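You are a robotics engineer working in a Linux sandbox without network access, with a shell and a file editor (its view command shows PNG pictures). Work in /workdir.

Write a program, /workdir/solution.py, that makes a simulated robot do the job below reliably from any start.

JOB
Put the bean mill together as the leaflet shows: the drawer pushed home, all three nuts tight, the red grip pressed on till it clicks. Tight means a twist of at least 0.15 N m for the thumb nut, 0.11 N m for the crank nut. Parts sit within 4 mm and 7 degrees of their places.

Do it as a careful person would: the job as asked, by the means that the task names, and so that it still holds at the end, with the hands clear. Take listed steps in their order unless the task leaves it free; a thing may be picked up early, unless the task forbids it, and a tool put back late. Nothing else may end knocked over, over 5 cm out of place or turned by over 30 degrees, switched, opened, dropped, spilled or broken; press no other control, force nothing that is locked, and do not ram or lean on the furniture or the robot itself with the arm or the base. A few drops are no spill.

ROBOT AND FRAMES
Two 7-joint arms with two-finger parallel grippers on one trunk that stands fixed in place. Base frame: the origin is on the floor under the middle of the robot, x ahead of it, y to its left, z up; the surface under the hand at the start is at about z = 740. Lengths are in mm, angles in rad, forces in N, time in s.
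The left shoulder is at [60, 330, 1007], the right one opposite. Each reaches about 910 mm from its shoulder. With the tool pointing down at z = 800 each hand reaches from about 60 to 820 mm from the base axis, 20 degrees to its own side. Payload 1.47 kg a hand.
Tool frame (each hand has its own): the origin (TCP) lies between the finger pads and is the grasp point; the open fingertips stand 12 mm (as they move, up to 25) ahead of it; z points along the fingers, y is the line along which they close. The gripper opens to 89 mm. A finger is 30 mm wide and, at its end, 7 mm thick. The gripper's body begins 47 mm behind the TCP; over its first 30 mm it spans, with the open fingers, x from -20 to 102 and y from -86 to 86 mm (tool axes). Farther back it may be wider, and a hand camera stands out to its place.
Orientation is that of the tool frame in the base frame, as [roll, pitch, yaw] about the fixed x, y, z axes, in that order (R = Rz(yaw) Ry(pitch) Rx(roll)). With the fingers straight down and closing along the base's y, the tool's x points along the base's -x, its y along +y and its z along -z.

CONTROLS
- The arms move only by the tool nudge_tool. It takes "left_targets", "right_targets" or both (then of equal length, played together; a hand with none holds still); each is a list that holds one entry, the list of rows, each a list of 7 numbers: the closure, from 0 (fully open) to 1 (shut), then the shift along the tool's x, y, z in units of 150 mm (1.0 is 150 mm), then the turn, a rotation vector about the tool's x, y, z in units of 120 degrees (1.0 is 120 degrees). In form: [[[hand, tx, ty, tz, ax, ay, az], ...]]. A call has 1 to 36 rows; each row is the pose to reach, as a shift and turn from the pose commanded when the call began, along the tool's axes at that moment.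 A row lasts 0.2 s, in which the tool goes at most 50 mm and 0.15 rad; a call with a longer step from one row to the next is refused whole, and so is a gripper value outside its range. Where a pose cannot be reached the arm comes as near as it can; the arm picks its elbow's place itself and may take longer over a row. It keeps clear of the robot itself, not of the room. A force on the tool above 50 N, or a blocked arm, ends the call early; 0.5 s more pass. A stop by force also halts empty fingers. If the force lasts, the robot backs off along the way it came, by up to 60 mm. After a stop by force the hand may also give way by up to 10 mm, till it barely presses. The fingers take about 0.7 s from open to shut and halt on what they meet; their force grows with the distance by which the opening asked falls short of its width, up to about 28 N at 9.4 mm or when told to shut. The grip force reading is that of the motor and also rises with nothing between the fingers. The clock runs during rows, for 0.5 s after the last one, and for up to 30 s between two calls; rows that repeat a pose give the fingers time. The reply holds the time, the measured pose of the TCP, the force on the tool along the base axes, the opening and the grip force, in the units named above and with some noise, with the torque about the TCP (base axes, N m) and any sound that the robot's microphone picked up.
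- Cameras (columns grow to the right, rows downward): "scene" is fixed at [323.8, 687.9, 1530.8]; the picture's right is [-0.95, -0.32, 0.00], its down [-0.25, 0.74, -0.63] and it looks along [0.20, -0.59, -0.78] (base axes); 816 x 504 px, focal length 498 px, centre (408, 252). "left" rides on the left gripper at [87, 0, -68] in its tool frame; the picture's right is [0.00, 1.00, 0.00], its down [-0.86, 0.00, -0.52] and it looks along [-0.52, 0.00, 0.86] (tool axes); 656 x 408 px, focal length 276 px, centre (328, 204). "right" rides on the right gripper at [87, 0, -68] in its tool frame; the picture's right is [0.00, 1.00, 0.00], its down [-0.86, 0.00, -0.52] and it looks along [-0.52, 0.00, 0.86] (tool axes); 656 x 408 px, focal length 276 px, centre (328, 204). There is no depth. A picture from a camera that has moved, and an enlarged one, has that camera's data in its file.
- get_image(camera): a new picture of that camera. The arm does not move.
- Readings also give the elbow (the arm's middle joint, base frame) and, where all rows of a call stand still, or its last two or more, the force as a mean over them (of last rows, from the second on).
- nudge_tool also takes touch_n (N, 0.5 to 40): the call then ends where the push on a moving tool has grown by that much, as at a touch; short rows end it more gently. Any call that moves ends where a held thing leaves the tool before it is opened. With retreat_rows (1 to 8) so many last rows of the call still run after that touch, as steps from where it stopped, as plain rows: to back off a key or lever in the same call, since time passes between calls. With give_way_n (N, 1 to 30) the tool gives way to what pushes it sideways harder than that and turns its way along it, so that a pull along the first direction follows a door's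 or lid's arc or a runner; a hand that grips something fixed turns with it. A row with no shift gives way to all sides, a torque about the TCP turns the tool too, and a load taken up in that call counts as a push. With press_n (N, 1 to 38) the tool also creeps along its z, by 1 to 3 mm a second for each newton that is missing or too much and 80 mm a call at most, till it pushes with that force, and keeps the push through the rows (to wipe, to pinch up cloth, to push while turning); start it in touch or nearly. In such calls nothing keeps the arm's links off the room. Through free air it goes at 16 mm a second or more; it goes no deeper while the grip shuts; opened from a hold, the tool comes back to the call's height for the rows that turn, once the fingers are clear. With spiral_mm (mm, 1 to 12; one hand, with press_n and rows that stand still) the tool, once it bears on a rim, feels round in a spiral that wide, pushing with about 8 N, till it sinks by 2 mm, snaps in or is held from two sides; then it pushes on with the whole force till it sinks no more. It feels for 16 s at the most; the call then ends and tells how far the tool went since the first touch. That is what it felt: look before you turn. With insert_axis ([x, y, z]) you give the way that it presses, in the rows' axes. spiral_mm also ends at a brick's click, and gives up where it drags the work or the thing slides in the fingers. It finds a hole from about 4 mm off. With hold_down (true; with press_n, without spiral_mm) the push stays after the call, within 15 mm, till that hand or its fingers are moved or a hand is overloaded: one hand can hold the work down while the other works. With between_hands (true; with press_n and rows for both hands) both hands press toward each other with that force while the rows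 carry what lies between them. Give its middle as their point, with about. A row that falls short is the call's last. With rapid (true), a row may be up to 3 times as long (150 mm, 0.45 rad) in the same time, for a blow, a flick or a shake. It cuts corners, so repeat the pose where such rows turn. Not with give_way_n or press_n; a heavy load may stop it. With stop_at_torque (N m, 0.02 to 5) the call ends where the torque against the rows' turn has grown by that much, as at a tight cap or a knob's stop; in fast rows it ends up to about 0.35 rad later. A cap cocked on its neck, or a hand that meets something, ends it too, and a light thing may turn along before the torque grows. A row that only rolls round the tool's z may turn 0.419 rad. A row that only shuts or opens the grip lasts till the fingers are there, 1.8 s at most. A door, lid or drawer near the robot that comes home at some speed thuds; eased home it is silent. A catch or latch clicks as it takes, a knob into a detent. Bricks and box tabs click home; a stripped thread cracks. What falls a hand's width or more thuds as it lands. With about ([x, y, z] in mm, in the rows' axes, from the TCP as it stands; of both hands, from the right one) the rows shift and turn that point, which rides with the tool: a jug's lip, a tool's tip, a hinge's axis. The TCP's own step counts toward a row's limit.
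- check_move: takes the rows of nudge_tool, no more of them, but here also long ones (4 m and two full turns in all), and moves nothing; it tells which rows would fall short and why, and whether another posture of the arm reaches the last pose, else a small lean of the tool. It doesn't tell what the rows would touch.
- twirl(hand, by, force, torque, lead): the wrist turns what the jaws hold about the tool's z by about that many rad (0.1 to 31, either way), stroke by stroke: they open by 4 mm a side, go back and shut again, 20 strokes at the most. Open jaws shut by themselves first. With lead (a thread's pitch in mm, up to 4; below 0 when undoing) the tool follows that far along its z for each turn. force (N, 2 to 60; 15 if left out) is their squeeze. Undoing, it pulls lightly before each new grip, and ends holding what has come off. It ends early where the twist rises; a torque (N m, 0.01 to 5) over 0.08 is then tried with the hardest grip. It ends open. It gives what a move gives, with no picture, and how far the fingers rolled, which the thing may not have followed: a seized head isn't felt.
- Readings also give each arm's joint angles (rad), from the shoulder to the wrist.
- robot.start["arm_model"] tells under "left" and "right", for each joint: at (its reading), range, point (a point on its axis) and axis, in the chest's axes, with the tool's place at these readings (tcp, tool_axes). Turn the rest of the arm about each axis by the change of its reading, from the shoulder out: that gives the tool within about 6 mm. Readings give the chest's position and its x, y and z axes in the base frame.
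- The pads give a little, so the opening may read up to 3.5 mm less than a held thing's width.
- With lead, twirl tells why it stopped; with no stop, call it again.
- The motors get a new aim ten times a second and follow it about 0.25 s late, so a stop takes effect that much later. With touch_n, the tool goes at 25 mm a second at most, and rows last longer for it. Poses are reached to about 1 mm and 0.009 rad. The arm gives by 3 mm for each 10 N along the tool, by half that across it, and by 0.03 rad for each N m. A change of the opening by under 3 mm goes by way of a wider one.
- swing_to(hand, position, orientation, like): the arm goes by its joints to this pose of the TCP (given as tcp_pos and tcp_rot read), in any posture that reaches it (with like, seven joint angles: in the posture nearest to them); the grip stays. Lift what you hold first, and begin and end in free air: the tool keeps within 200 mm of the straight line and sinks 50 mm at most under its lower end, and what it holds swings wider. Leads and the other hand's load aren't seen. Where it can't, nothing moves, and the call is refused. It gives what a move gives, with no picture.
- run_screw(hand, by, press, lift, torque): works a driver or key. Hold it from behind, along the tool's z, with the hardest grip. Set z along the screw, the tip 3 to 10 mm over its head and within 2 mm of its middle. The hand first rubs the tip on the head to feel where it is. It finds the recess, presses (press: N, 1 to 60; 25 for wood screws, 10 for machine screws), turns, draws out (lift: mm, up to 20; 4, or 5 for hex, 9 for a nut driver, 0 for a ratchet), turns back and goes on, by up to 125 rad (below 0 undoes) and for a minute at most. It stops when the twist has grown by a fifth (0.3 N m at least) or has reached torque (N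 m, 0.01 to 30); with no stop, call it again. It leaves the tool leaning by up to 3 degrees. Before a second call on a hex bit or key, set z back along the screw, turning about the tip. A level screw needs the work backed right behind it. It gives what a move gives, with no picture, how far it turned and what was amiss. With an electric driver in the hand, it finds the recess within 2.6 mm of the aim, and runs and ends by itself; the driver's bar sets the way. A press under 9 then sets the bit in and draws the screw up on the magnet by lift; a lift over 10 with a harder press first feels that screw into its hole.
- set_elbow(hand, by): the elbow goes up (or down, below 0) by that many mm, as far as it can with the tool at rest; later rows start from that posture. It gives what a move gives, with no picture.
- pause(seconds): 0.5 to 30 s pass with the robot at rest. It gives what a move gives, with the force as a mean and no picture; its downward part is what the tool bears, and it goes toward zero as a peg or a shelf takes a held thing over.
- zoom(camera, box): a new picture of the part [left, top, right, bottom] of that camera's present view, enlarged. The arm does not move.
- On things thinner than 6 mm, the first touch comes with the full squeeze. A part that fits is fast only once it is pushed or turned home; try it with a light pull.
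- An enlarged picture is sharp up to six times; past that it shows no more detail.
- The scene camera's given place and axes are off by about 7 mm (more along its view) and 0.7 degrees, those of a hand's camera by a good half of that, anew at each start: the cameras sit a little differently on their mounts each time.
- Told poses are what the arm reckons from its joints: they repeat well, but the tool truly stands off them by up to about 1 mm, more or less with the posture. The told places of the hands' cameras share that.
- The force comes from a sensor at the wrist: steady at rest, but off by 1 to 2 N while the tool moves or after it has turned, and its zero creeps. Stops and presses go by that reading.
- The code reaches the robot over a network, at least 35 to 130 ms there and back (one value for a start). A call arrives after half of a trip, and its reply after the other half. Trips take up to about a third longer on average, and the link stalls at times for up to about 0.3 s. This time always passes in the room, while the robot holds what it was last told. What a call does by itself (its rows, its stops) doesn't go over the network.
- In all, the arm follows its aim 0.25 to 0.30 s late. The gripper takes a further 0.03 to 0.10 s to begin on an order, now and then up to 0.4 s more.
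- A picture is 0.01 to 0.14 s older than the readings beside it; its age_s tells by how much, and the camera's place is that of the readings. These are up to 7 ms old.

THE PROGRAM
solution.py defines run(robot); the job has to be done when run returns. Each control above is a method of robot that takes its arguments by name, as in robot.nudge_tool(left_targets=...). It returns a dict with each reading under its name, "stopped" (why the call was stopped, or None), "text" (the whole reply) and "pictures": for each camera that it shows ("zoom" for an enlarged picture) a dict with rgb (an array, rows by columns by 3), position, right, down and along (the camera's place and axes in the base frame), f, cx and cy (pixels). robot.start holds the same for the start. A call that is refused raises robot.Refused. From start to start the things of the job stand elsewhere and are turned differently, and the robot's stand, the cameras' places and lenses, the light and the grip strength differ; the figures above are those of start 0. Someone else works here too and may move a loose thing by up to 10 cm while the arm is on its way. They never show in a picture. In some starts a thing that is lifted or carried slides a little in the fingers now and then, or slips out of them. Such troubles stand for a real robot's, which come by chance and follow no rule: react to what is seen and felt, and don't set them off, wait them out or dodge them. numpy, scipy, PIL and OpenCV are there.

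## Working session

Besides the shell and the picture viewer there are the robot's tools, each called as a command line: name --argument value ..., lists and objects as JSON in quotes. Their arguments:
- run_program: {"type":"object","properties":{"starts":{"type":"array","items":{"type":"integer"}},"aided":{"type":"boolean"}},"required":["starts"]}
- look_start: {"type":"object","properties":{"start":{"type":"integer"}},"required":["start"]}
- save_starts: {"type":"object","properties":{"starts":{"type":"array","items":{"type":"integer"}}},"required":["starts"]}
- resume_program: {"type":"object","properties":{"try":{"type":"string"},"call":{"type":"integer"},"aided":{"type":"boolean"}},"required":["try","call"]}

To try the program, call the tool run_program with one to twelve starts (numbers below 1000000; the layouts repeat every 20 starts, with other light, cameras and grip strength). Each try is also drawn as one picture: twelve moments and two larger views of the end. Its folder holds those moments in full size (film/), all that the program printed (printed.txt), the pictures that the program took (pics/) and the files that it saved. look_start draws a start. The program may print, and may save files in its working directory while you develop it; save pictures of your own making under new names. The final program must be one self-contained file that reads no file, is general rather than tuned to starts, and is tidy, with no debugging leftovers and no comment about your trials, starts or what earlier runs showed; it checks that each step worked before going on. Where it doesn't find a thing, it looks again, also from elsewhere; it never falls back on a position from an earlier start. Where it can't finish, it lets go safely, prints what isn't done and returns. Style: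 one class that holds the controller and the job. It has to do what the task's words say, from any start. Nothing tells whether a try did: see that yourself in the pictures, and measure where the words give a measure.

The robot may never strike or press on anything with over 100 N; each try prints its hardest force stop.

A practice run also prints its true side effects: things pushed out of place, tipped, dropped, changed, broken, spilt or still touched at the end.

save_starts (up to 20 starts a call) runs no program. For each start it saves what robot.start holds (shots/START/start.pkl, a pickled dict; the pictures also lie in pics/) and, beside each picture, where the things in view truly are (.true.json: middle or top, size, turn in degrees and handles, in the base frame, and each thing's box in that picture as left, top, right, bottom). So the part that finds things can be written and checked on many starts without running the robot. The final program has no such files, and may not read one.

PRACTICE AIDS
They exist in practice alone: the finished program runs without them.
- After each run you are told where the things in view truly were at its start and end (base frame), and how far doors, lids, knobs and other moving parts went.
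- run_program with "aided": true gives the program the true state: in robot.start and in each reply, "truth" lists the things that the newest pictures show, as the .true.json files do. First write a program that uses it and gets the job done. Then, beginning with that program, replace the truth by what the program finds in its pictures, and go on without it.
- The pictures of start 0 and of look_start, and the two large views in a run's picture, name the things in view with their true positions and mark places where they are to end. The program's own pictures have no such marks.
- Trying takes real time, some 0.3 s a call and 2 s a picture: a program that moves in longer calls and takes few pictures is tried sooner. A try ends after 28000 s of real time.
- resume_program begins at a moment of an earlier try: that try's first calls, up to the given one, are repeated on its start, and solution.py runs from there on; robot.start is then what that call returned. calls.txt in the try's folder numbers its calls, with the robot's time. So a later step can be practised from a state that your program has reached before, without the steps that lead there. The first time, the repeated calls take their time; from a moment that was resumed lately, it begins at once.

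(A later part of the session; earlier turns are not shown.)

```bash
cd /workdir; cat src/a_geom.py src/b_parts.py
```

```text
"""Assembles the bean mill with two arms.

Lengths are in mm and angles in rad. A pose is a 4 x 4 matrix. The parts are found, measured and
checked by fitting the edges of their shapes to pictures from the hand cameras.
"""
import re
from types import SimpleNamespace

import cv2
import numpy as np
from scipy.ndimage import maximum_filter1d
from scipy.spatial import ConvexHull, cKDTree
from scipy.spatial.transform import Rotation

PI = np.pi
HANDS = ("left", "right")


# ---------------------------------------------------------------------------------------- poses

def at(x=0.0, y=0.0, z=0.0, yaw=0.0):
    """Upright pose at a place."""
    c, s = np.cos(yaw), np.sin(yaw)
    return np.array([[c, -s, 0, x], [s, c, 0, y], [0, 0, 1, z], [0, 0, 0, 1]], float)


def turn(x=0.0, y=0.0, z=0.0):
    """Pure turn by a rotation vector."""
    pose = np.eye(4)
    pose[:3, :3] = Rotation.from_rotvec([x, y, z]).as_matrix()
    return pose


def inverse(pose):
    return np.linalg.inv(pose)


def carry(pose, points):
    """Points given in a pose's frame, in the frame above it."""
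    return np.asarray(points, float) @ pose[:3, :3].T + pose[:3, 3]


def raised(pose, height):
    return at(z=height) @ pose


def nudged(pose, shift, spin=(0, 0, 0)):
    """Pose shifted and turned about its own origin, along the axes of the frame above it."""
    moved = turn(*spin) @ pose
    moved[:3, 3] = pose[:3, 3] + shift
    return moved


def drawn_back(tool, distance):
    """Tool pose moved upward, as steeply as it can between the planes of its pads."""
    return nudged(tool, distance * unit(np.array([0, 0, 1]) - tool[2, 1] * tool[:3, 1]))


def moved_in(frame, pose, step):
    """Pose shifted along the axes of some frame and turned about them, by six numbers."""
    return frame @ at(*step[:3]) @ turn(*step[3:]) @ inverse(frame) @ pose


def difference(start, end):
    """Shift and rotation vector that lead from one pose to another."""
    return end[:3, 3] - start[:3, 3], Rotation.from_matrix(end[:3, :3] @ start[:3, :3].T).as_rotvec()


def yaw_of(pose):
    return np.arctan2(pose[1, 0], pose[0, 0])


def lean_of(pose):
    return np.arccos(np.clip(pose[2, 2], -1, 1))


def upright(pose):
    return at(*pose[:3, 3], yaw_of(pose))


def level_roll(pose):
    """The turn about its own z that brings the y of a lying pose level."""
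    return at(yaw=np.arctan2(pose[2, 1], pose[2, 0]) * (abs(pose[2, 2]) < 0.9))


def wrapped(angle, period=2 * PI):
    return (angle + period / 2) % period - period / 2


def length(vectors):
    return np.linalg.norm(vectors, axis=-1)


def unit(vectors):
    return vectors / (length(vectors)[..., None] + 1e-12)


UPRIGHT, DOWN = np.eye(4), turn(y=PI)


# --------------------------------------------------------------------------------------- shapes

def box(x0, x1, y0, y1, z0, z1, pose=np.eye(4)):
    return SimpleNamespace(profile=None, pose=pose, low=np.minimum([x0, y0, z0], [x1, y1, z1]),
                           high=np.maximum([x0, y0, z0], [x1, y1, z1]))


def lathe(outside, inside=(), pose=np.eye(4), outlined=True):
    """Solid of revolution. Both profiles list (radius, height) from the bottom up."""
    inside = list(inside) or [(0, outside[0][1]), (0, outside[-1][1])]
    profile = np.array(list(outside) + inside[::-1] + [outside[0]], float)
    return SimpleNamespace(profile=profile, pose=pose, outside=np.array(outside if outlined else [], float))


def arc(radius, z, x=0.0, start=0.0, end=2 * PI, rise=0.0):
    share = np.linspace(0, 1, 181)
    angle = start + share * (end - start)
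    return np.c_[x + radius * np.cos(angle), radius * np.sin(angle), z + rise * share]


def rectangle(x0, x1, y0, y1, z, corner=0.5):
    """The four sides of a level rectangle, without its corners."""
    return ([[(x0 + corner, y, z), (x1 - corner, y, z)] for y in (y0, y1)]
            + [[(x, y0 + corner, z), (x, y1 - corner, z)] for x in (x0, x1)])


def square(side, z):
    return rectangle(-side / 2, side / 2, -side / 2, side / 2, z)


def uprights(x0, x1, y0, y1, z0, z1):
    return [[(x, y, z0), (x, y, z1)] for x in (x0, x1) for y in (y0, y1)]


def along_curves(curves, step):
    """Evenly spaced points on polylines, with their tangents."""
    points, tangents = [np.empty((0, 3))], [np.empty((0, 3))]
    for curve in curves:
        curve = np.asarray(curve, float)
        run = np.r_[0, np.cumsum(length(np.diff(curve, axis=0)))]
        count = max(1, round(run[-1] / step))
        spots = (np.arange(count) + 0.5) * run[-1] / count
        piece = np.searchsorted(run, spots) - 1
        tangents.append(unit(curve[piece + 1] - curve[piece]))
        points.append(curve[piece] + tangents[-1] * (spots - run[piece])[:, None])
    return np.vstack(points), np.vstack(tangents)


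def surface(solid, step):
    """Points spread over the surface of a solid."""
    if solid.profile is None:
        ticks = [np.linspace(a, b, int((b - a) / step) + 2) for a, b in zip(solid.low, solid.high)]
        grid = np.stack(np.meshgrid(*ticks), -1).reshape(-1, 3)
        return carry(solid.pose, grid[((grid == solid.low) | (grid == solid.high)).any(1)])
    rings = []
    for a, b in zip(solid.profile, solid.profile[1:]):
        for radius, z in np.linspace(a, b, int(length(b - a) / step) + 1, endpoint=False):
            angle = np.linspace(0, 2 * PI, int(2 * PI * radius / step) + 3, endpoint=False)
            rings.append(np.c_[radius * np.cos(angle), radius * np.sin(angle), np.full(len(angle), z)])
    return carry(solid.pose, np.vstack(rings))


def shape(solids, edges, step, marks=(), colour=None, symmetry=0.0, trim=None):
    """A thing's solids and sharp edges. Marks are edges that count threefold.

    The symmetry is the least turn about z that leaves the thing as it is, 0 for a round one.
    The trim is the colour of the last solid, if it has its own. The blur is how coarsely the thing is looked for.
    """
    plain, marked = along_curves(edges, step), along_curves(marks, step / 3)
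    cloud = np.vstack([surface(solid, max(step, 4.0)) for solid in solids])
    middle = (cloud.min(0) + cloud.max(0)) / 2
    radius = length(cloud - middle).max()
    patches = [patch for patch in ((colour, cloud, 1.0), (trim, surface(solids[-1], 3), 0.6)) if patch[0]]
    return SimpleNamespace(solids=solids, step=step, patches=patches, symmetry=symmetry, cloud=cloud,
                           points=np.vstack([plain[0], marked[0]]), tangents=np.vstack([plain[1], marked[1]]),
                           middle=middle, radius=radius, height=cloud[:, 2].max(), blur=0.8 + radius / 45)


def resting(form, attitude):
    """The pose in which a shape, so turned, rests on level 0 with its middle over the origin."""
    x, y, _ = carry(attitude, form.middle)
    return at(-x, -y, -carry(attitude, form.cloud)[:, 2].min()) @ attitude


def outline(solid, eye):
    """The lines on a solid of revolution that form its outline as seen from a point."""
    x, y, z = carry(inverse(solid.pose), eye)
    lines = []
    for (r0, z0), (r1, z1) in zip(solid.outside, solid.outside[1:]):
        if z1 - z0 > 2:
            cosine = (r0 + (z - z0) * (r1 - r0) / (z1 - z0)) / (np.hypot(x, y) + 1e-9)
            for side in (-1, 1) if abs(cosine) < 0.95 else ():
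                angle = np.arctan2(y, x) + side * np.arccos(cosine)
                lines.append(carry(solid.pose @ at(yaw=angle), [(r0, 0, z0), (r1, 0, z1)]))
    return lines


def hides(solid, points, eye, slack=0.7):
    """Which points a solid hides from the eye."""
    local = inverse(solid.pose)
    points, eye = carry(local, points), carry(local, eye)
    far, rays = length(eye - points), unit(eye - points) + 1e-9
    if solid.profile is None:
        a, b = (solid.low + 0.05 - points) / rays, (solid.high - 0.05 - points) / rays
        return np.maximum(np.minimum(a, b).max(1), slack) < np.minimum(np.maximum(a, b).min(1), far)
    hidden = np.zeros(len(points), bool)
    for (r0, z0), (r1, z1) in zip(solid.profile, solid.profile[1:]):
        if z0 == z1:
            run = (z0 - points[:, 2]) / rays[:, 2]
            radius = length(points[:, :2] + run[:, None] * rays[:, :2])
            hidden |= (run > slack) & (run < far) & ((radius - r0) * (radius - r1) < 0)
        elif r0 or r1:
            slope = (r1 - r0) / (z1 - z0)
            radius, growth = r0 + slope * (points[:, 2] - z0), slope * rays[:, 2]
            a = (rays[:, :2] ** 2).sum(1) - growth ** 2
            b = (points[:, :2] * rays[:, :2]).sum(1) - radius * growth
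            root = b * b - a * ((points[:, :2] ** 2).sum(1) - radius ** 2)
            for sign in (-1, 1):
                run = (sign * np.sqrt(np.abs(root)) - b) / a
                z = points[:, 2] + run * rays[:, 2]
                hidden |= (root > 0) & (run > slack) & (run < far) & ((z - z0) * (z - z1) < 0)
    return hidden


def body(form, pose):
    return SimpleNamespace(shape=form, pose=pose)


def points_of(thing):
    return carry(thing.pose, thing.shape.cloud)


def in_sight(points, eye, bodies):
    """Which points none of the bodies hides from the eye."""
    seen = np.ones(len(points), bool)
    rays = unit(points - eye)
    for other in bodies:
        near = seen & (length(np.cross(carry(other.pose, other.shape.middle) - eye, rays)) < other.shape.radius + 1)
        if near.any():
            local = inverse(other.pose)
            spots, origin = carry(local, points[near]), carry(local, eye)
            seen[near] = ~np.any([hides(solid, spots, origin) for solid in other.shape.solids], axis=0)
    return seen


def visible_edges(form, pose, eye, others=()):
    """Edge points and tangents of a shape, in its own frame, that can be seen from the eye."""
    local_eye = carry(inverse(pose), eye)
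    rims = [line for solid in form.solids if solid.profile is not None for line in outline(solid, local_eye)]
    rim_points, rim_tangents = along_curves(rims, form.step)
    points, tangents = np.vstack([form.points, rim_points]), np.vstack([form.tangents, rim_tangents])
    seen = length(np.cross(tangents, unit(local_eye - points))) > 0.3
    seen &= in_sight(carry(pose, points), eye, [body(form, pose), *others])
    return points[seen], tangents[seen]


# ------------------------------------------------------------------------------------ the parts

POST = 68.0
CRANK_ARM = 78.0
KNOB = at(0, -43, 16.5) @ turn(x=PI / 2)
BOARD = at(0, -96, 2) @ turn(x=0.96)

# Brightness, redness and yellowness against the table, as logarithms.
TINTS = {"green": (-0.5, -0.23, 0.05), "cream": (-0.1, 0.05, 0.12), "brass": (-0.1, 0.15, 0.45), "dark": (-0.5, 0, 0),
         "steel": (0, 0.02, 0.04), "red": (-0.55, 0.6, 0.35), "wood": (-0.35, 0.26, 0.44)}


def nut_shape(radius, height, colour):
    solid = lathe([(9, 0), (9, 4.7), (radius, 4.7), (radius, height - 1), (radius - 0.5, height)],
                  [(3.3, 0), (3.3, height - 0.6), (5.8, height)])
    edges = [arc(radius - 0.5, height), arc(radius, 4.7), arc(9, 0), arc(3.5, 0), arc(5.8, height)]
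    return shape([solid], edges, 1.5, [arc(3.3, height - 0.6)], colour)


SHAPES = {
    "leaflet": shape(
        [box(-210, 210, 0, 321, -3, 0, BOARD), box(-207, 207, -35, 96, 0, 80), box(-207, 207, 25, 96, 0, 165)],
        [carry(BOARD, side) for side in rectangle(-210, 210, 0, 87, 0)]
        + [carry(BOARD, [(x, 8, 0), (x, 87, 0)]) for x in range(-200, 201, 80)], 8.0, (), None, 2 * PI),
    "stand": shape(
        [box(-84.7, 84.7, -74.7, 54.7, 0, 13.7), box(-80, -29, -45, 45, 14, 50), box(29, 80, -45, 45, 14, 50),
         box(-82, 82, -47, 47, 50, 61.3), lathe([(33, 62), (33, 70)], [(28.8, 62), (28.8, 70)], outlined=False)]
        + [lathe([(2.9, 62), (2.9, 165), (2.2, 166)], pose=at(x)) for x in (-POST, POST)],
        rectangle(-82, 82, -47, 47, 61.3) + rectangle(-82, 82, -47, 47, 50) + [arc(19.7, 61.5), arc(12, 61.7)]
        + rectangle(-84.7, 84.7, -74.7, 54.7, 13.7) + rectangle(-84.7, 84.7, -74.7, 54.7, 0)
        + [arc(r, 70, 0, a - 1.25, a + 1.25) for r in (28.8, 33) for a in (0, PI)],
        4.0, [arc(7.3, 61.7), arc(2.2, 166, -POST), arc(2.2, 166, POST)], "green", 2 * PI),
    "block": shape(
        [box(-26, 74, -30, 30, 0, 23.7)],
        rectangle(-26, 74, -30, 30, 23.7) + rectangle(-26, 74, -30, 30, 0) + uprights(-26, 74, -30, 30, 0, 23.7),
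        4.0, [arc(7.3, 23.7, 50)], "wood", 2 * PI),
    "drawer": shape(
        [box(-28, 28, -43, 43, 0, 2), box(-28, -25, -43, 43, 0, 31), box(25, 28, -43, 43, 0, 31),
         box(-28, 28, -43, -40, 0, 31), box(-28, 28, 40, 43, 0, 31),
         lathe([(4, 0), (4, 9), (8.6, 9), (8.6, 18.6)], pose=KNOB)],
        rectangle(-28, 28, -43, 43, 31, 4) + rectangle(-25, 25, -40, 40, 31, 3) + rectangle(-28, 28, -43, 43, 2, 4),
        3.0, [carry(KNOB, arc(8.6, z)) for z in (9, 18.6)], "cream", 2 * PI, "brass"),
    "bush": shape(
        [lathe([(6, 0), (7, 1.2), (7, 12), (11, 12), (11, 21)], [(4.4, 0), (4.4, 20), (5.2, 21)])],
        [arc(11, 21), arc(11, 12), arc(7, 1.2), arc(4.5, 0)], 1.5, [arc(4.4, 20)], "brass"),
    "ring burr": shape(
        [lathe([(27.9, 0), (27.9, 25), (27, 26)], [(19, 0), (22.4, 26)]),
         box(-6, 6, 27, 33, 0, 7.5), box(-6, 6, -33, -27, 0, 7.5)],
        [arc(27.9, 25), arc(22.4, 26), arc(27.9, 0), arc(19.5, 0)], 2.5,
        [[(-6, 28 * s, 7.5), (-6, 33 * s, 7.5), (6, 33 * s, 7.5), (6, 28 * s, 7.5)] for s in (-1, 1)], "dark", PI),
    "spindle": shape(
        [lathe([(4, 0), (4, 20)]), box(-5, 5, -5, 5, 20, 80.6), lathe([(4.9, 80.6), (4.9, 121.2)]),
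         box(-3.5, 3.5, -3.5, 3.5, 121.2, 131.2), lathe([(2.9, 131.2), (2.9, 146), (2.2, 147)])],
        uprights(-5, 5, -5, 5, 20, 80.6) + uprights(-3.5, 3.5, -3.5, 3.5, 121.2, 131.2), 1.5,
        square(10, 80.6) + square(10, 20) + square(7, 131.2) + [arc(2.2, 147)], None, PI / 2),
    "cone burr": shape(
        [lathe([(16.7, 0), (11, 18), (11, 28)], [(5.25, 0), (5.25, 28)])],
        [arc(16.7, 0), arc(11, 28), *square(10.8, 0)], 1.8, square(10.5, 28), "dark", PI / 2),
    "auger": shape(
        [lathe([(10.4, 0), (10.4, 32)], [(5.25, 0), (5.25, 32)]), lathe([(18.5, 1), (18.5, 8)], outlined=False)],
        [arc(10.4, 31.7), arc(19, 20.5, 0, PI, -PI, -11.5)], 1.8, square(10.5, 32), "steel", 2 * PI),
    "hopper": shape(
        [lathe([(32, 0), (32, 12), (47, 46), (47, 58)],
               [(28.5, 0), (28.5, 6), (22.6, 6), (22.6, 8.5), (43.8, 47), (43.8, 58)])],
        [arc(47, 58), arc(43.8, 58), arc(32, 0), arc(22.6, 6.4)], 3.5, (), "cream"),
    "bridge": shape(
        [box(-80, 80, -11, 11, 0, 9.8), lathe([(10.8, 9.8), (10.8, 30)], [(5.3, 9.8), (5.3, 29), (6.3, 30)])],
        rectangle(-80, 80, -11, 11, 9.8) + rectangle(-80, 80, -11, 11, 0), 3.5,
        [arc(10.8, 30), arc(5.3, 29), arc(3.6, 9.8, -POST), arc(3.6, 9.8, POST)], "green", PI),
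    "thumb nut": nut_shape(12.8, 15, "brass"),
    "crank": shape(
        [lathe([(11, 0), (11, 12)], [(3.7, 0), (3.7, 12)]), box(9, 84, -7, 7, 0, 5),
         lathe([(3.9, 5), (3.9, 23), (3.2, 24)], pose=at(CRANK_ARM))],
        [arc(11, 12), arc(11, 0), arc(7.9, 5, CRANK_ARM, -PI / 2, PI / 2), arc(3.2, 24, CRANK_ARM)]
        + [[(10, 7.1 * s, z), (CRANK_ARM, 7.9 * s, z)] for s in (-1, 1) for z in (0, 5)],
        2.0, square(7.4, 12), "steel", 2 * PI),
    "crank nut": nut_shape(11.3, 17, "steel"),
    "grip": shape(
        [lathe([(9.2, 0), (11.7, 14), (12.7, 24), (11.8, 30), (9.2, 34)])],
        [arc(9.2, 34), arc(9.2, 0), arc(4.2, 0)], 1.5, (), "red"),
}

# How a part lies when it has fallen on its side.
SIDES = {"drawer": turn(y=PI / 2), "bush": turn(y=1.4), "ring burr": turn(y=PI / 2), "spindle": turn(y=PI / 2),
         "cone burr": turn(y=1.77), "auger": turn(y=1.7), "hopper": turn(y=1.26), "bridge": turn(x=PI / 2),
         "thumb nut": turn(y=PI / 2), "crank": turn(x=PI / 2), "crank nut": turn(y=PI / 2), "grip": turn(y=1.47)}

# Level faces above the table on which a part may land.
LEDGES = {"stand": [box(-82, 82, -47, 47, 62, 62), box(-85, 85, -75, -52, 14, 14)],
          "block": [box(-26, 74, -30, 30, 24, 24)]}


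# ---------------------------------------------------------------------------------- the gripper

FULLY_OPEN = 88.9


def fingertip(opening):
    """How far the fingertips stand ahead of the TCP: the fingers swing on 55 mm links."""
    return np.sqrt(55 ** 2 - (opening / 2 - 8.985) ** 2) - 29.84


def finger_shape(opening):
    """Both fingers, with the edges that the hand's own camera sees against the background."""
    tip, face = fingertip(opening), opening / 2
    solids, edges = [], []
    for s in (-1, 1):
        solids += [box(-14, 16, s * face, s * (face + 2), tip - 38, tip - 1.6),
                   box(-16, 16, s * (face + 2), s * (face + 6), tip - 39, tip),
                   box(-8, 8, s * (face + 6), s * (face + 13), tip - 45, tip - 8)]
        edges += [[(-14, s * face, tip - 34), (-14, s * face, tip - 6)],
                  [(-10, s * face, tip - 1.6), (12, s * face, tip - 1.6)],
                  [(9, s * (face + 13), tip - 30), (9, s * (face + 13), tip - 14)],
                  [(17, s * (face + 6), tip - 12), (17, s * (face + 6), tip - 4)]]
    return shape(solids, edges, 0.7)


def hand_boxes(opening):
    """Boxes (x0, x1, y0, y1, z0, z1) round one half of a hand and its wrist; the first two are the finger."""
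    tip, face = fingertip(opening), opening / 2
    return np.array([
        (-16, 16, face, face + 6, tip - 39, tip), (-8, 8, face + 6, face + 13, tip - 45, tip - 8),
        (-16, 16, face + 2, face + 17, -47, tip - 38), (-11, 11, face + 10, face + 32, -60, tip - 46),
        (-7, 7, face + 28, 53 + 0.42 * opening, -90, tip - 56), (-24, 29, -1, 53, -80, -47),
        (-38, 38, -1, 53, -290, -80), (72, 110, -1, 14, -102, -64), (30, 80, -1, 6, -130, -85),
        (-58, -30, -1, 20, -122, -79), (-90, 90, -1, 90, -300, -200)], np.float32)


def hand_shape(opening):
    """What of a hand stands in the view of its own camera."""
    return shape([box(*row * (1, 1, side, side, 1, 1)) for row in hand_boxes(opening)[:6] for side in (-1, 1)], (), 50)


def hand_gap(pose, opening, cloud, finger_weight=3):
    """Least distance between a hand and a cloud of points, up to 40 mm; at the fingers it counts by a weight."""
    boxes = hand_boxes(opening)
    local = ((cloud - pose[:3, 3]) @ pose[:3, :3]).astype(np.float32)
    local[:, 1] = np.abs(local[:, 1])
    local = local[((local > (-130, -1, -340)) & (local < (150, 130, 65))).all(1), None]
    outside = np.maximum(np.maximum(boxes[:, 0::2] - local, local - boxes[:, 1::2]), 0)
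    outside[:, :2] *= finger_weight
    return float(np.sqrt(np.einsum("ijk,ijk->ij", outside, outside).min(initial=1600)))


def hand_bottom(pose, opening):
    """The height of a hand's lowest point."""
    slopes = np.array([pose[2, 0], -abs(pose[2, 1]), pose[2, 2]])
    return pose[2, 3] + (hand_boxes(opening).reshape(-1, 3, 2) * slopes[:, None]).min(2).sum(1).min()


# The room that a twirling hand takes up, from its fingertips.
SWEEP = surface(lathe([(36, 0), (42, 40), (72, 54), (72, 86), (112, 88), (112, 150), (70, 160), (70, 330)]), 8)


def hold(width, spot, yaws=np.arange(24) * PI / 12, sides=(0,)):
    """How a thing is gripped: its width there, the fingertips' spot, the hand's yaws and its offsets to the side."""
    leeway = min(3.5, width / 2) if spot else width / 2
    return SimpleNamespace(width=width, leeway=leeway, spot=spot, yaws=yaws, sides=sides, opening=width + 14)


HOLDS = {
    "stand": hold(66, (0, 0, 63.5), np.array([-5, -1, 1, 5]) * PI / 6),
    "block": hold(60, (52, 0, 8), (0, PI)),
    "drawer": hold(56, (0, -24, 12), (-PI / 2, PI / 2)),
    "bush": hold(22, (0, 0, 13)),
    "ring burr": hold(55.5, (0, 0, 11)),
    "spindle": hold(9.6, (0, 0, 88), np.arange(8) * PI / 4),
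    "cone burr": hold(22, (0, 0, 19)),
    "auger": hold(20.6, (0, 0, 23.5)),
    "hopper": hold(6, (0, 0, 47), sides=(-44.5, 44.5)),
    "bridge": hold(21.6, (0, 0, 3), (0, PI)),
    "thumb nut": hold(25, (0, 0, 4)),
    "crank": hold(14, (30, 0, 1.5), (0, PI)),
    "crank nut": hold(22, (0, 0, 5)),
    "grip": hold(24.8, (0, 0, 12)),
}

# Holds that are good enough to move a part out of a tight corner.
SPARE_HOLDS = {
    "drawer": [hold(56, (0, 15, 12), (-PI / 2, PI / 2)), hold(3.5, (0, 0, 18), (-PI / 2, PI / 2), (-26.5, 26.5))],
    "bridge": [hold(21.6, (0, 0, 16))],
    "crank": [hold(7.8, (CRANK_ARM, 0, 9))],
}

# A part that leans by more than this has tumbled.
TUMBLED = 0.7

# Where a part that has tumbled is gripped: its width, and the levels nearest to its foot and to its top.
WAISTS = {"drawer": (56, 12, 20), "bush": (22, 12, 19), "ring burr": (60, 10, 18), "spindle": (10, 68, 68),
          "cone burr": (28, 6, 14), "auger": (37, 8, 15), "hopper": (68, 6, 8), "bridge": (21.6, 24, 24),
          "thumb nut": (25, 6, 13), "crank": (22, 4, 12), "crank nut": (22, 7, 15), "grip": (24.8, 16, 26)}


def grasps(way, tilt):
    """Tool poses in a part's frame that grip it, tilted about the line along which the fingers close."""
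    x, y, z = way.spot
    inset = np.clip(20 * tilt, -7, 7)
    z = max(z, 1.5 + (16 - abs(inset)) * abs(np.sin(tilt)))
    return np.array([at(x, y, z, yaw) @ at(y=side) @ DOWN @ turn(y=tilt) @ at(inset, 0, -fingertip(way.width))
                     for yaw in way.yaws for side in way.sides])


def turning_grasps(name, inset, depth):
    """Slanting tool poses in a part's frame, by which it can be given a quarter turn from the table to the table."""
    width, low, high = WAISTS[name]
    return np.array([at(0, 0, level, yaw) @ DOWN @ turn(y=side * tilt) @ at(edge, 0, depth - fingertip(width))
                     for slant in (0.1, 0.57, 0.71, 0.86, 1.0, 1.3)
                     for tilt, level in ((slant, high), (PI - slant, low))
                     for side in (-1, 1) for edge in {-inset, inset} for yaw in np.arange(24) * PI / 12])


def endwise_grasps(height):
    """Tool poses in a part's frame that grip it between its foot and its top."""
    return np.array([at(0, 0, height / 2, yaw) @ turn(x=side * PI / 2) @ at(edge, 0, 5 - fingertip(height))
                     for side in (-1, 1) for edge in (-8, 0, 8) for yaw in np.arange(24) * PI / 12])


def seat(pose, entry, caught, drop=0.0, on_spindle=np.inf, lever=None):
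    """Where a part sits on the stand, and how it gets there.

    Heights count from the seat. At the entry the part first meets the mill, once caught it slides home by itself,
    and at the drop the fingers must let it. Above on_spindle it is threaded over the spindle, which may lean.
    A part with a lever is keyed: a turn moves the key as if it were that far out.
    """
    return SimpleNamespace(pose=pose, entry=entry, caught=caught, drop=drop, on_spindle=on_spindle, lever=lever,
                           square=bool(lever) and on_spindle < 0)


SEATS = {
    "drawer": seat(at(0, -6.5, 15), 0, 0),
    "bush": seat(at(z=50), 12, 6),
    "ring burr": seat(at(z=62), 8, 4, lever=30),
    "spindle": seat(at(z=51), 20, 7),
    "cone burr": seat(at(z=71), 127, 50, 39, -9, 14),
    "auger": seat(at(z=99), 99, 20, 7, -9, 14),
    "hopper": seat(at(z=82), 116, 3.5, 0, 9),
    "bridge": seat(at(z=140), 58, 14, 0, 28, 68),
    "thumb nut": seat(at(POST, 0, 156), 10, 4),
    "crank": seat(at(z=172.2), 26, 4.5, 0, -9, 14),
    "crank nut": seat(at(z=190), 8, 3.5, 0, -9),
    "grip": seat(at(CRANK_ARM, 0, 177), 19, 9),
}
THREAD = 6.2
LEEWAY = 43.0
BETWEEN_HANDS = (430, 0)
THUMB_NUT_TORQUE = 0.25
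CRANK_NUT_TORQUE = 0.18

# Offsets (ahead, aside, twist) at which a part that catches is tried again.
FEELERS = ((0, 0, 0), (0, 0, 0), (1.2, 0, 0), (-1.2, 0, 0), (0, 0, 1), (0, 0, -1), (0, 1.2, 0), (0, -1.2, 0),
           (2.4, 0, 0), (-2.4, 0, 0), (0, 0, 2), (0, 0, -2), (3.6, 0, 0), (-3.6, 0, 0))

# Offsets (back, aside) from which a hand may look past its load.
PEERS = ((70, 0), (60, 40), (60, -40), (0, 60), (0, -60), (-50, 0), (0, 110), (0, -110), (130, 0), (-130, 0))

INVENTORY = ("leaflet", "stand", "hopper", "block", "spindle", "bridge", "drawer", "ring burr", "cone burr", "auger",
             "grip", "bush", "thumb nut", "thumb nut", "crank", "crank nut")

# The table is surveyed in lanes (hand, y) and rows (the camera's x, the hand's tilt, the stretch of x in view).
LANES = (("left", 290), ("left", 50), ("right", -190))
ROWS = ((420, 0.1, (190, 450)), (520, 0.45, (400, 660)), (640, 0.6, (620, 910)))
```

```bash
cd /workdir; cat src/c_vision.py
```

```text
# ------------------------------------------------------------------------------------- pictures

def make_view(picture, correction=np.eye(4)):
    """A picture with its camera's pose, as brightness and two boosted colour channels."""
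    camera = np.eye(4)
    axes = np.stack([picture["right"], picture["down"], picture["along"]], 1)
    camera[:3, :3], camera[:3, 3] = Rotation.from_matrix(axes).as_matrix(), picture["position"]
    logs = np.log(picture["rgb"].astype(np.float32) + 12)
    channels = logs @ np.array([[1 / 3, 1, 0.5], [1 / 3, -1, 0.5], [1 / 3, 0, -1]], np.float32)
    return SimpleNamespace(camera=camera @ correction, f=picture["f"], channels=channels, fields={}, covers=[],
                           centre=np.array([picture["cx"], picture["cy"]]) - 0.5,
                           size=np.array(channels.shape[1::-1]), free=np.ones(channels.shape[:2], np.uint8))


def project(view, points):
    local = (np.asarray(points, float) - view.camera[:3, 3]) @ view.camera[:3, :3]
    return view.centre + view.f * local[..., :2] / np.maximum(local[..., 2:], 1)


def on_level(view, pixels, z):
    """Where the rays through pixels meet a level plane."""
    flat = (np.asarray(pixels, float) - view.centre) / view.f
    rays = np.concatenate([flat, np.ones_like(flat[..., :1])], -1) @ view.camera[:3, :3].T
    return view.camera[:3, 3] + rays * (z - view.camera[2, 3]) / np.minimum(rays[..., 2:], -1e-3)


def in_frame(view, pixels, border=2):
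    return ((pixels >= border) & (pixels < view.size - 1 - border)).all(-1)


def pixels_per_mm(view, point):
    return view.f / max((point - view.camera[:3, 3]) @ view.camera[:3, 2], 30)


def sample(image, pixels):
    """Interpolated values of an image at a 2D array of pixels."""
    return cv2.remap(image, pixels.astype(np.float32), None, cv2.INTER_LINEAR)


def edge_field(view, blur=0.0):
    """Thin edges as vectors at twice the angle of their normal; all clear edges count about alike."""
    blur = round(2 * blur) / 2
    if 0 not in view.fields:
        smooth = np.dstack([cv2.GaussianBlur(view.channels[..., :1], (0, 0), 1.0),
                            cv2.GaussianBlur(view.channels[..., 1:], (0, 0), 1.5)])
        dx, dy = (cv2.Scharr(smooth, -1, i, 1 - i) / 32 for i in (1, 0))
        field = np.dstack([(dx * dx - dy * dy).sum(2), 2 * (dx * dy).sum(2)])
        power = length(field) + 1e-12
        floor = 12 * np.median(power) + 1e-5
        peak = cv2.dilate(power, np.ones((5, 5), np.uint8))
        weight = (power / peak) ** 2 * peak / (peak + floor) * (0.6 + 0.4 * peak / (peak + 1e-3))
        view.fields[0] = (field * (weight / power)[..., None]).astype(np.float32)
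    if blur not in view.fields:
        view.fields[blur] = cv2.GaussianBlur(view.fields[0], (0, 0), blur) * float(np.hypot(1, blur / 0.8))
    return view.fields[blur]


def projected_edges(view, pose, points, tangents):
    """Pixels of edge points, their normals, and those normals at twice their angle."""
    pixels = project(view, carry(pose, points))
    tx, ty = unit(project(view, carry(pose, points + 0.1 * tangents)) - pixels).T
    return pixels, np.c_[-ty, tx], np.c_[ty * ty - tx * tx, -2 * tx * ty]


def edge_profiles(view, pose, edges, offsets):
    """Strength of like-directed picture edges at offsets (pixels) across each edge point."""
    pixels, normals, doubled = projected_edges(view, pose, *edges)
    spots = pixels[:, None] + offsets[:, None] * normals[:, None]
    sideways = normals[:, None, ::-1] * (1.5, -1.5)
    field = sum(sample(edge_field(view), spots + k * sideways) for k in (-1, 0, 1)) / 3
    return np.maximum(2 * (field * doubled[:, None]).sum(2) - length(field), 0), pixels, normals


def sighted(form, pose, views):
    """Each view that shows enough of a shape, with the edges that it shows."""
    result = []
    for view in views:
        others = [cover for cover in view.covers if cover.shape is not form]
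        points, tangents = visible_edges(form, pose, view.camera[:3, 3], others)
        inside = in_frame(view, project(view, carry(pose, points)))
        if inside.sum() >= 8:
            result.append((view, (points[inside], tangents[inside])))
    return result


def agreement(form, pose, views, tolerance=0.45, doubt=5):
    """How well the pictures show a shape's edges at a pose, from 0 to 1."""
    strengths = [np.zeros(doubt)]
    for view, edges in sighted(form, pose, views):
        reach = max(1.0, tolerance * pixels_per_mm(view, carry(pose, form.middle)))
        strengths.append(edge_profiles(view, pose, edges, np.linspace(-reach, reach, 15))[0].max(1))
    return float(np.concatenate(strengths).mean())


def fit(form, guess, views, freedom, reach=2.0, frame=None):
    """Draws a shape's edges onto those in the pictures and returns its pose.

    The freedom is the expected error of the guess: three shifts along the axes of a frame, and three turns about them.
    """
    frame = at(*guess[:3, 3]) if frame is None else frame
    pose, moved = guess, np.zeros(6)
    for number, width in enumerate(np.geomspace(reach, 0.25, 9)):
        if number % 4 == 0:
            shown = sighted(form, pose, views)
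        system, pull = np.eye(6), -moved
        for view, edges in shown:
            scale = pixels_per_mm(view, carry(pose, form.middle))
            spread = max(width * scale, 1.2)
            offsets = np.linspace(-2.5 * spread, 2.5 * spread, int(6 * spread) | 1)
            strength, pixels, normals = edge_profiles(view, pose, edges, offsets)
            odds = strength ** 2 * np.exp(-0.5 * (offsets / spread) ** 2)
            miss = odds @ offsets / (odds.sum(1) + 1e-9) / scale
            steps = [moved_in(frame, pose, step) for step in np.diag(freedom) * 0.01]
            slopes = np.stack([((project(view, carry(step, edges[0])) - pixels) * normals).sum(1)
                               for step in steps], 1) / (0.01 * scale)
            weighted = slopes.T * odds.max(1) / (spread / scale + 0.3) ** 2
            system, pull = system + weighted @ slopes, pull + weighted @ miss
        change = np.linalg.solve(system, pull)
        moved = moved + change
        pose = moved_in(frame, pose, freedom * change)
    return pose


def search(form, poses, shifts, views, blur):
    """The best match among some poses, each tried at many shifts."""
    scores = np.zeros((len(poses), len(shifts)))
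    for row, pose in enumerate(poses):
        middle = carry(pose, form.middle)
        for view, (points, tangents) in sighted(form, pose, views):
            skip = len(points) // max(160, 60000 // len(shifts)) + 1
            pixels, _, doubled = projected_edges(view, pose, points[::skip], tangents[::skip])
            slide = project(view, middle + shifts) - project(view, middle)
            field = edge_field(view, blur * pixels_per_mm(view, middle))
            values = sample(field, slide.astype(np.float32)[:, None] + pixels.astype(np.float32))
            scores[row] += skip * values.reshape(len(shifts), -1) @ doubled.astype(np.float32).ravel()
    row, column = np.unravel_index(scores.argmax(), scores.shape)
    return nudged(poses[row], shifts[column])


def best_of(found):
    """The entry with the highest score among some of the form (score, pose)."""
    return max(found, key=lambda entry: entry[0])


def in_fingers(form, guess, view, tool, swing):
    """Score and pose of a held shape that may have slid between the fingers, and turned by up to an angle."""
    pads = tool @ at(z=18) @ turn(y=np.arctan2(*guess[:3, 2] @ tool[:3, (0, 2)]))
    ray = unit(carry(guess, form.middle) - view.camera[:3, 3])
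    shifts = disc(1 + 22 * swing, 0.6)
    shifts = shifts[np.abs(shifts[:, 0]) < 1.5] @ view.camera[:3, :3].T
    angles = np.linspace(-swing, swing, 2 * int(swing * form.radius / 1.2) + 1)
    turns = [(pads, (0, 1, 0)), (pads, (0.3, 0, 0)), (guess, (0, 0, 1))][:3 if form.symmetry else 2]

    def refined(pose):
        pose = fit(form, pose, [view], (2, 0.3, 2, 0.01, 0.03, 0.02), 0.8, pads)
        shift, spin = difference(guess, pose)
        return agreement(form, pose, [view], 0.3) - 0.004 * length(shift) - 0.1 * length(spin), pose

    found = [refined(guess)]
    for frame, axis in turns * 2:
        best = best_of(found)[1]
        for start in (best, guess, nudged(best, -4 * ray), nudged(best, 4 * ray)):
            poses = [moved_in(frame, start, np.r_[0, 0, 0, axis] * angle) for angle in angles]
            found.append(refined(search(form, poses, shifts, [view], 0.5)))
    return best_of(found)


def pin_down(form, guess, views):
    """Score and pose of a shape that lies near a guess, at any slant; it takes views from several sides."""
    chance, found = np.random.default_rng(0), []
    for blurs in ((1.0, 0.6), (3.0, 2.0, 2.0, 1.4, 1.0, 0.6)):
        pose = guess
        for blur in blurs:
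            middle = at(*carry(pose, form.middle))
            spins = np.c_[np.zeros((50, 3)), chance.normal(size=(50, 3)) * np.linspace(0, 0.12 * blur, 50)[:, None]]
            shifts = np.vstack([disc(3 * blur, blur) + (0, 0, 2 * blur * level) for level in range(-3, 4)])
            pose = search(form, [moved_in(middle, pose, spin) for spin in spins], shifts, views, 0.6 * blur)
        pose = fit(form, pose, views, (2, 2, 2, 0.1, 0.1, 0.1), 1.5, at(*carry(pose, form.middle)))
        found.append((agreement(form, pose, views, 0.6) - off_colour(form, pose, views), pose))
    return best_of(found)


def yaws(form, step, attitude=UPRIGHT):
    """Turns about the vertical that move no point of a shape farther than the step from one to the next."""
    period = form.symmetry if abs(attitude[2, 2]) > 0.9 else 2 * PI
    count = int(period * length(carry(attitude, form.points - form.middle)[:, :2]).max() / step) + 1
    return wrapped(np.arange(count) / count, 1) * period


def scan(form, poses, spots, views, blur):
    """For each spot, the best score of a shape's upper edges there, and which of the poses gives it."""
    scores, weights = np.zeros((2, len(poses), len(spots)), np.float32)
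    crowns = [visible_edges(form, pose, np.array([0, 0, 400.0])) for pose in poses]
    for view in views:
        near = np.flatnonzero(in_frame(view, project(view, spots), -form.radius / 2))
        field = np.dstack([edge_field(view, 1.5 * blur) * view.free[..., None], view.free])
        for batch in np.array_split(near, len(near) // 4000 + 1) if len(near) else ():
            centres = ((spots[batch] - view.camera[:3, 3]) @ view.camera[:3, :3]).astype(np.float32)
            for row, (pose, crown) in enumerate(zip(poses, crowns)):
                points, tangents = (edge[np.linspace(0, len(edge) - 1, 40).astype(int)] for edge in crown)
                doubled = projected_edges(view, nudged(pose, spots[batch].mean(0)), points, tangents)[2]
                arms = (carry(pose, points) @ view.camera[:3, :3]).astype(np.float32)
                x, y, z = (centres[:, None, k] + arms[:, k] for k in range(3))
                u, v = (float(view.f) * w / z + float(c) for w, c in zip((x, y), view.centre))
                values = cv2.remap(field, u, v, cv2.INTER_NEAREST).reshape(len(batch), -1)
                scores[row, batch] += values @ np.c_[doubled, np.zeros(40)].astype(np.float32).ravel()
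                weights[row, batch] += values[:, 2::3].sum(1)
    scores /= weights + 30
    return scores.max(0), scores.argmax(0)


def off_colour(form, pose, views):
    """How much the colours at a pose differ from the shape's own, each in the view where it comes nearest."""
    rings = np.vstack([arc(radius, 0)[::4] for radius in (form.radius + 12, form.radius + 50, 130)])
    total = 0.0
    for colour, points, weight in form.patches:
        misses = [0.4]
        for view in views:
            own = project(view, carry(pose, points[::len(points) // 150 + 1]))
            around = project(view, rings + carry(pose, form.middle))
            if in_frame(view, own).mean() > 0.5 and in_frame(view, around).mean() > 0.1:
                own, around = (np.median(sample(view.channels, pixels[None, in_frame(view, pixels)])[0], axis=0)
                               for pixels in (own, around))
                misses.append(length((own - around - TINTS[colour]) * (0.3, 1, 1)))
        total += max(weight * min(misses) - 0.08, 0)
    return total


def blank(form, pose, views):
    """Wipes the edges of a known thing out of some views, so that nothing else is taken for it."""
    for view in views:
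        for solid in form.solids:
            hull = cv2.convexHull(project(view, carry(pose, surface(solid, 8))).astype(np.int32))
            cv2.fillConvexPoly(view.free, hull, 0)
            cv2.polylines(view.free, [hull], True, 0, 9)
        view.fields = {0: edge_field(view) * view.free[..., None]}
        view.covers.append(body(form, pose))


def sightings(form, views, spots, blur, attitude=UPRIGHT, count=12):
    """Likely poses of a shape that rests on one of many spots: (score, pose), the best first."""
    slim = form.radius > 45 or abs(attitude[2, 2]) < 0.9
    poses = [at(yaw=angle) @ resting(form, attitude) for angle in yaws(form, 3.5 * blur if slim else 12, attitude)]
    turns = np.linspace(-2, 2, 5) * blur / form.radius if slim else yaws(form, 4)
    scores, choices = scan(form, poses, spots, views, blur)
    found, top = [(0, np.eye(4))], scores.max()
    for _ in range(count):
        best = scores.argmax()
        if scores[best] < 0.4 * top:
            break
        scores[length(spots - spots[best]) < 8 + 3 * blur] = -1
        guess = at(*spots[best]) @ poses[choices[best]]
        near = [view for view in views if in_frame(view, project(view, carry(guess, form.points))).mean() > 0.2]
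        flips = [moved_in(at(*pivot), guess, (0, 0, 0, 0, 0, PI)) for pivot in (guess[:3, 3], spots[best]) if slim]
        for start in (guess, *flips):
            guesses = [moved_in(at(*spots[best]), start, (0, 0, 0, 0, 0, angle)) for angle in turns]
            for group in filter(None, ([view for view in near if view.hand == hand] for hand in HANDS)):
                pose = search(form, guesses, disc(3 * blur, blur / 2), group, blur / 2)
                pose = fit(form, pose, group, (3, 3, 0, 0, 0, 0.03), blur / 2)
                score = agreement(form, pose, group, blur / 2, len(form.points) // (6 if form.radius < 200 else 2))
                found.append((score - off_colour(form, pose, near), pose))
    return sorted(found, key=lambda entry: -entry[0])


def disc(radius, step):
    """Level shifts on a grid, out to a radius."""
    ticks = np.arange(-int(radius / step), int(radius / step) + 1) * step
    grid = np.stack(np.meshgrid(ticks, ticks, [0.0]), -1).reshape(-1, 3)
    return grid[length(grid) <= radius]
```

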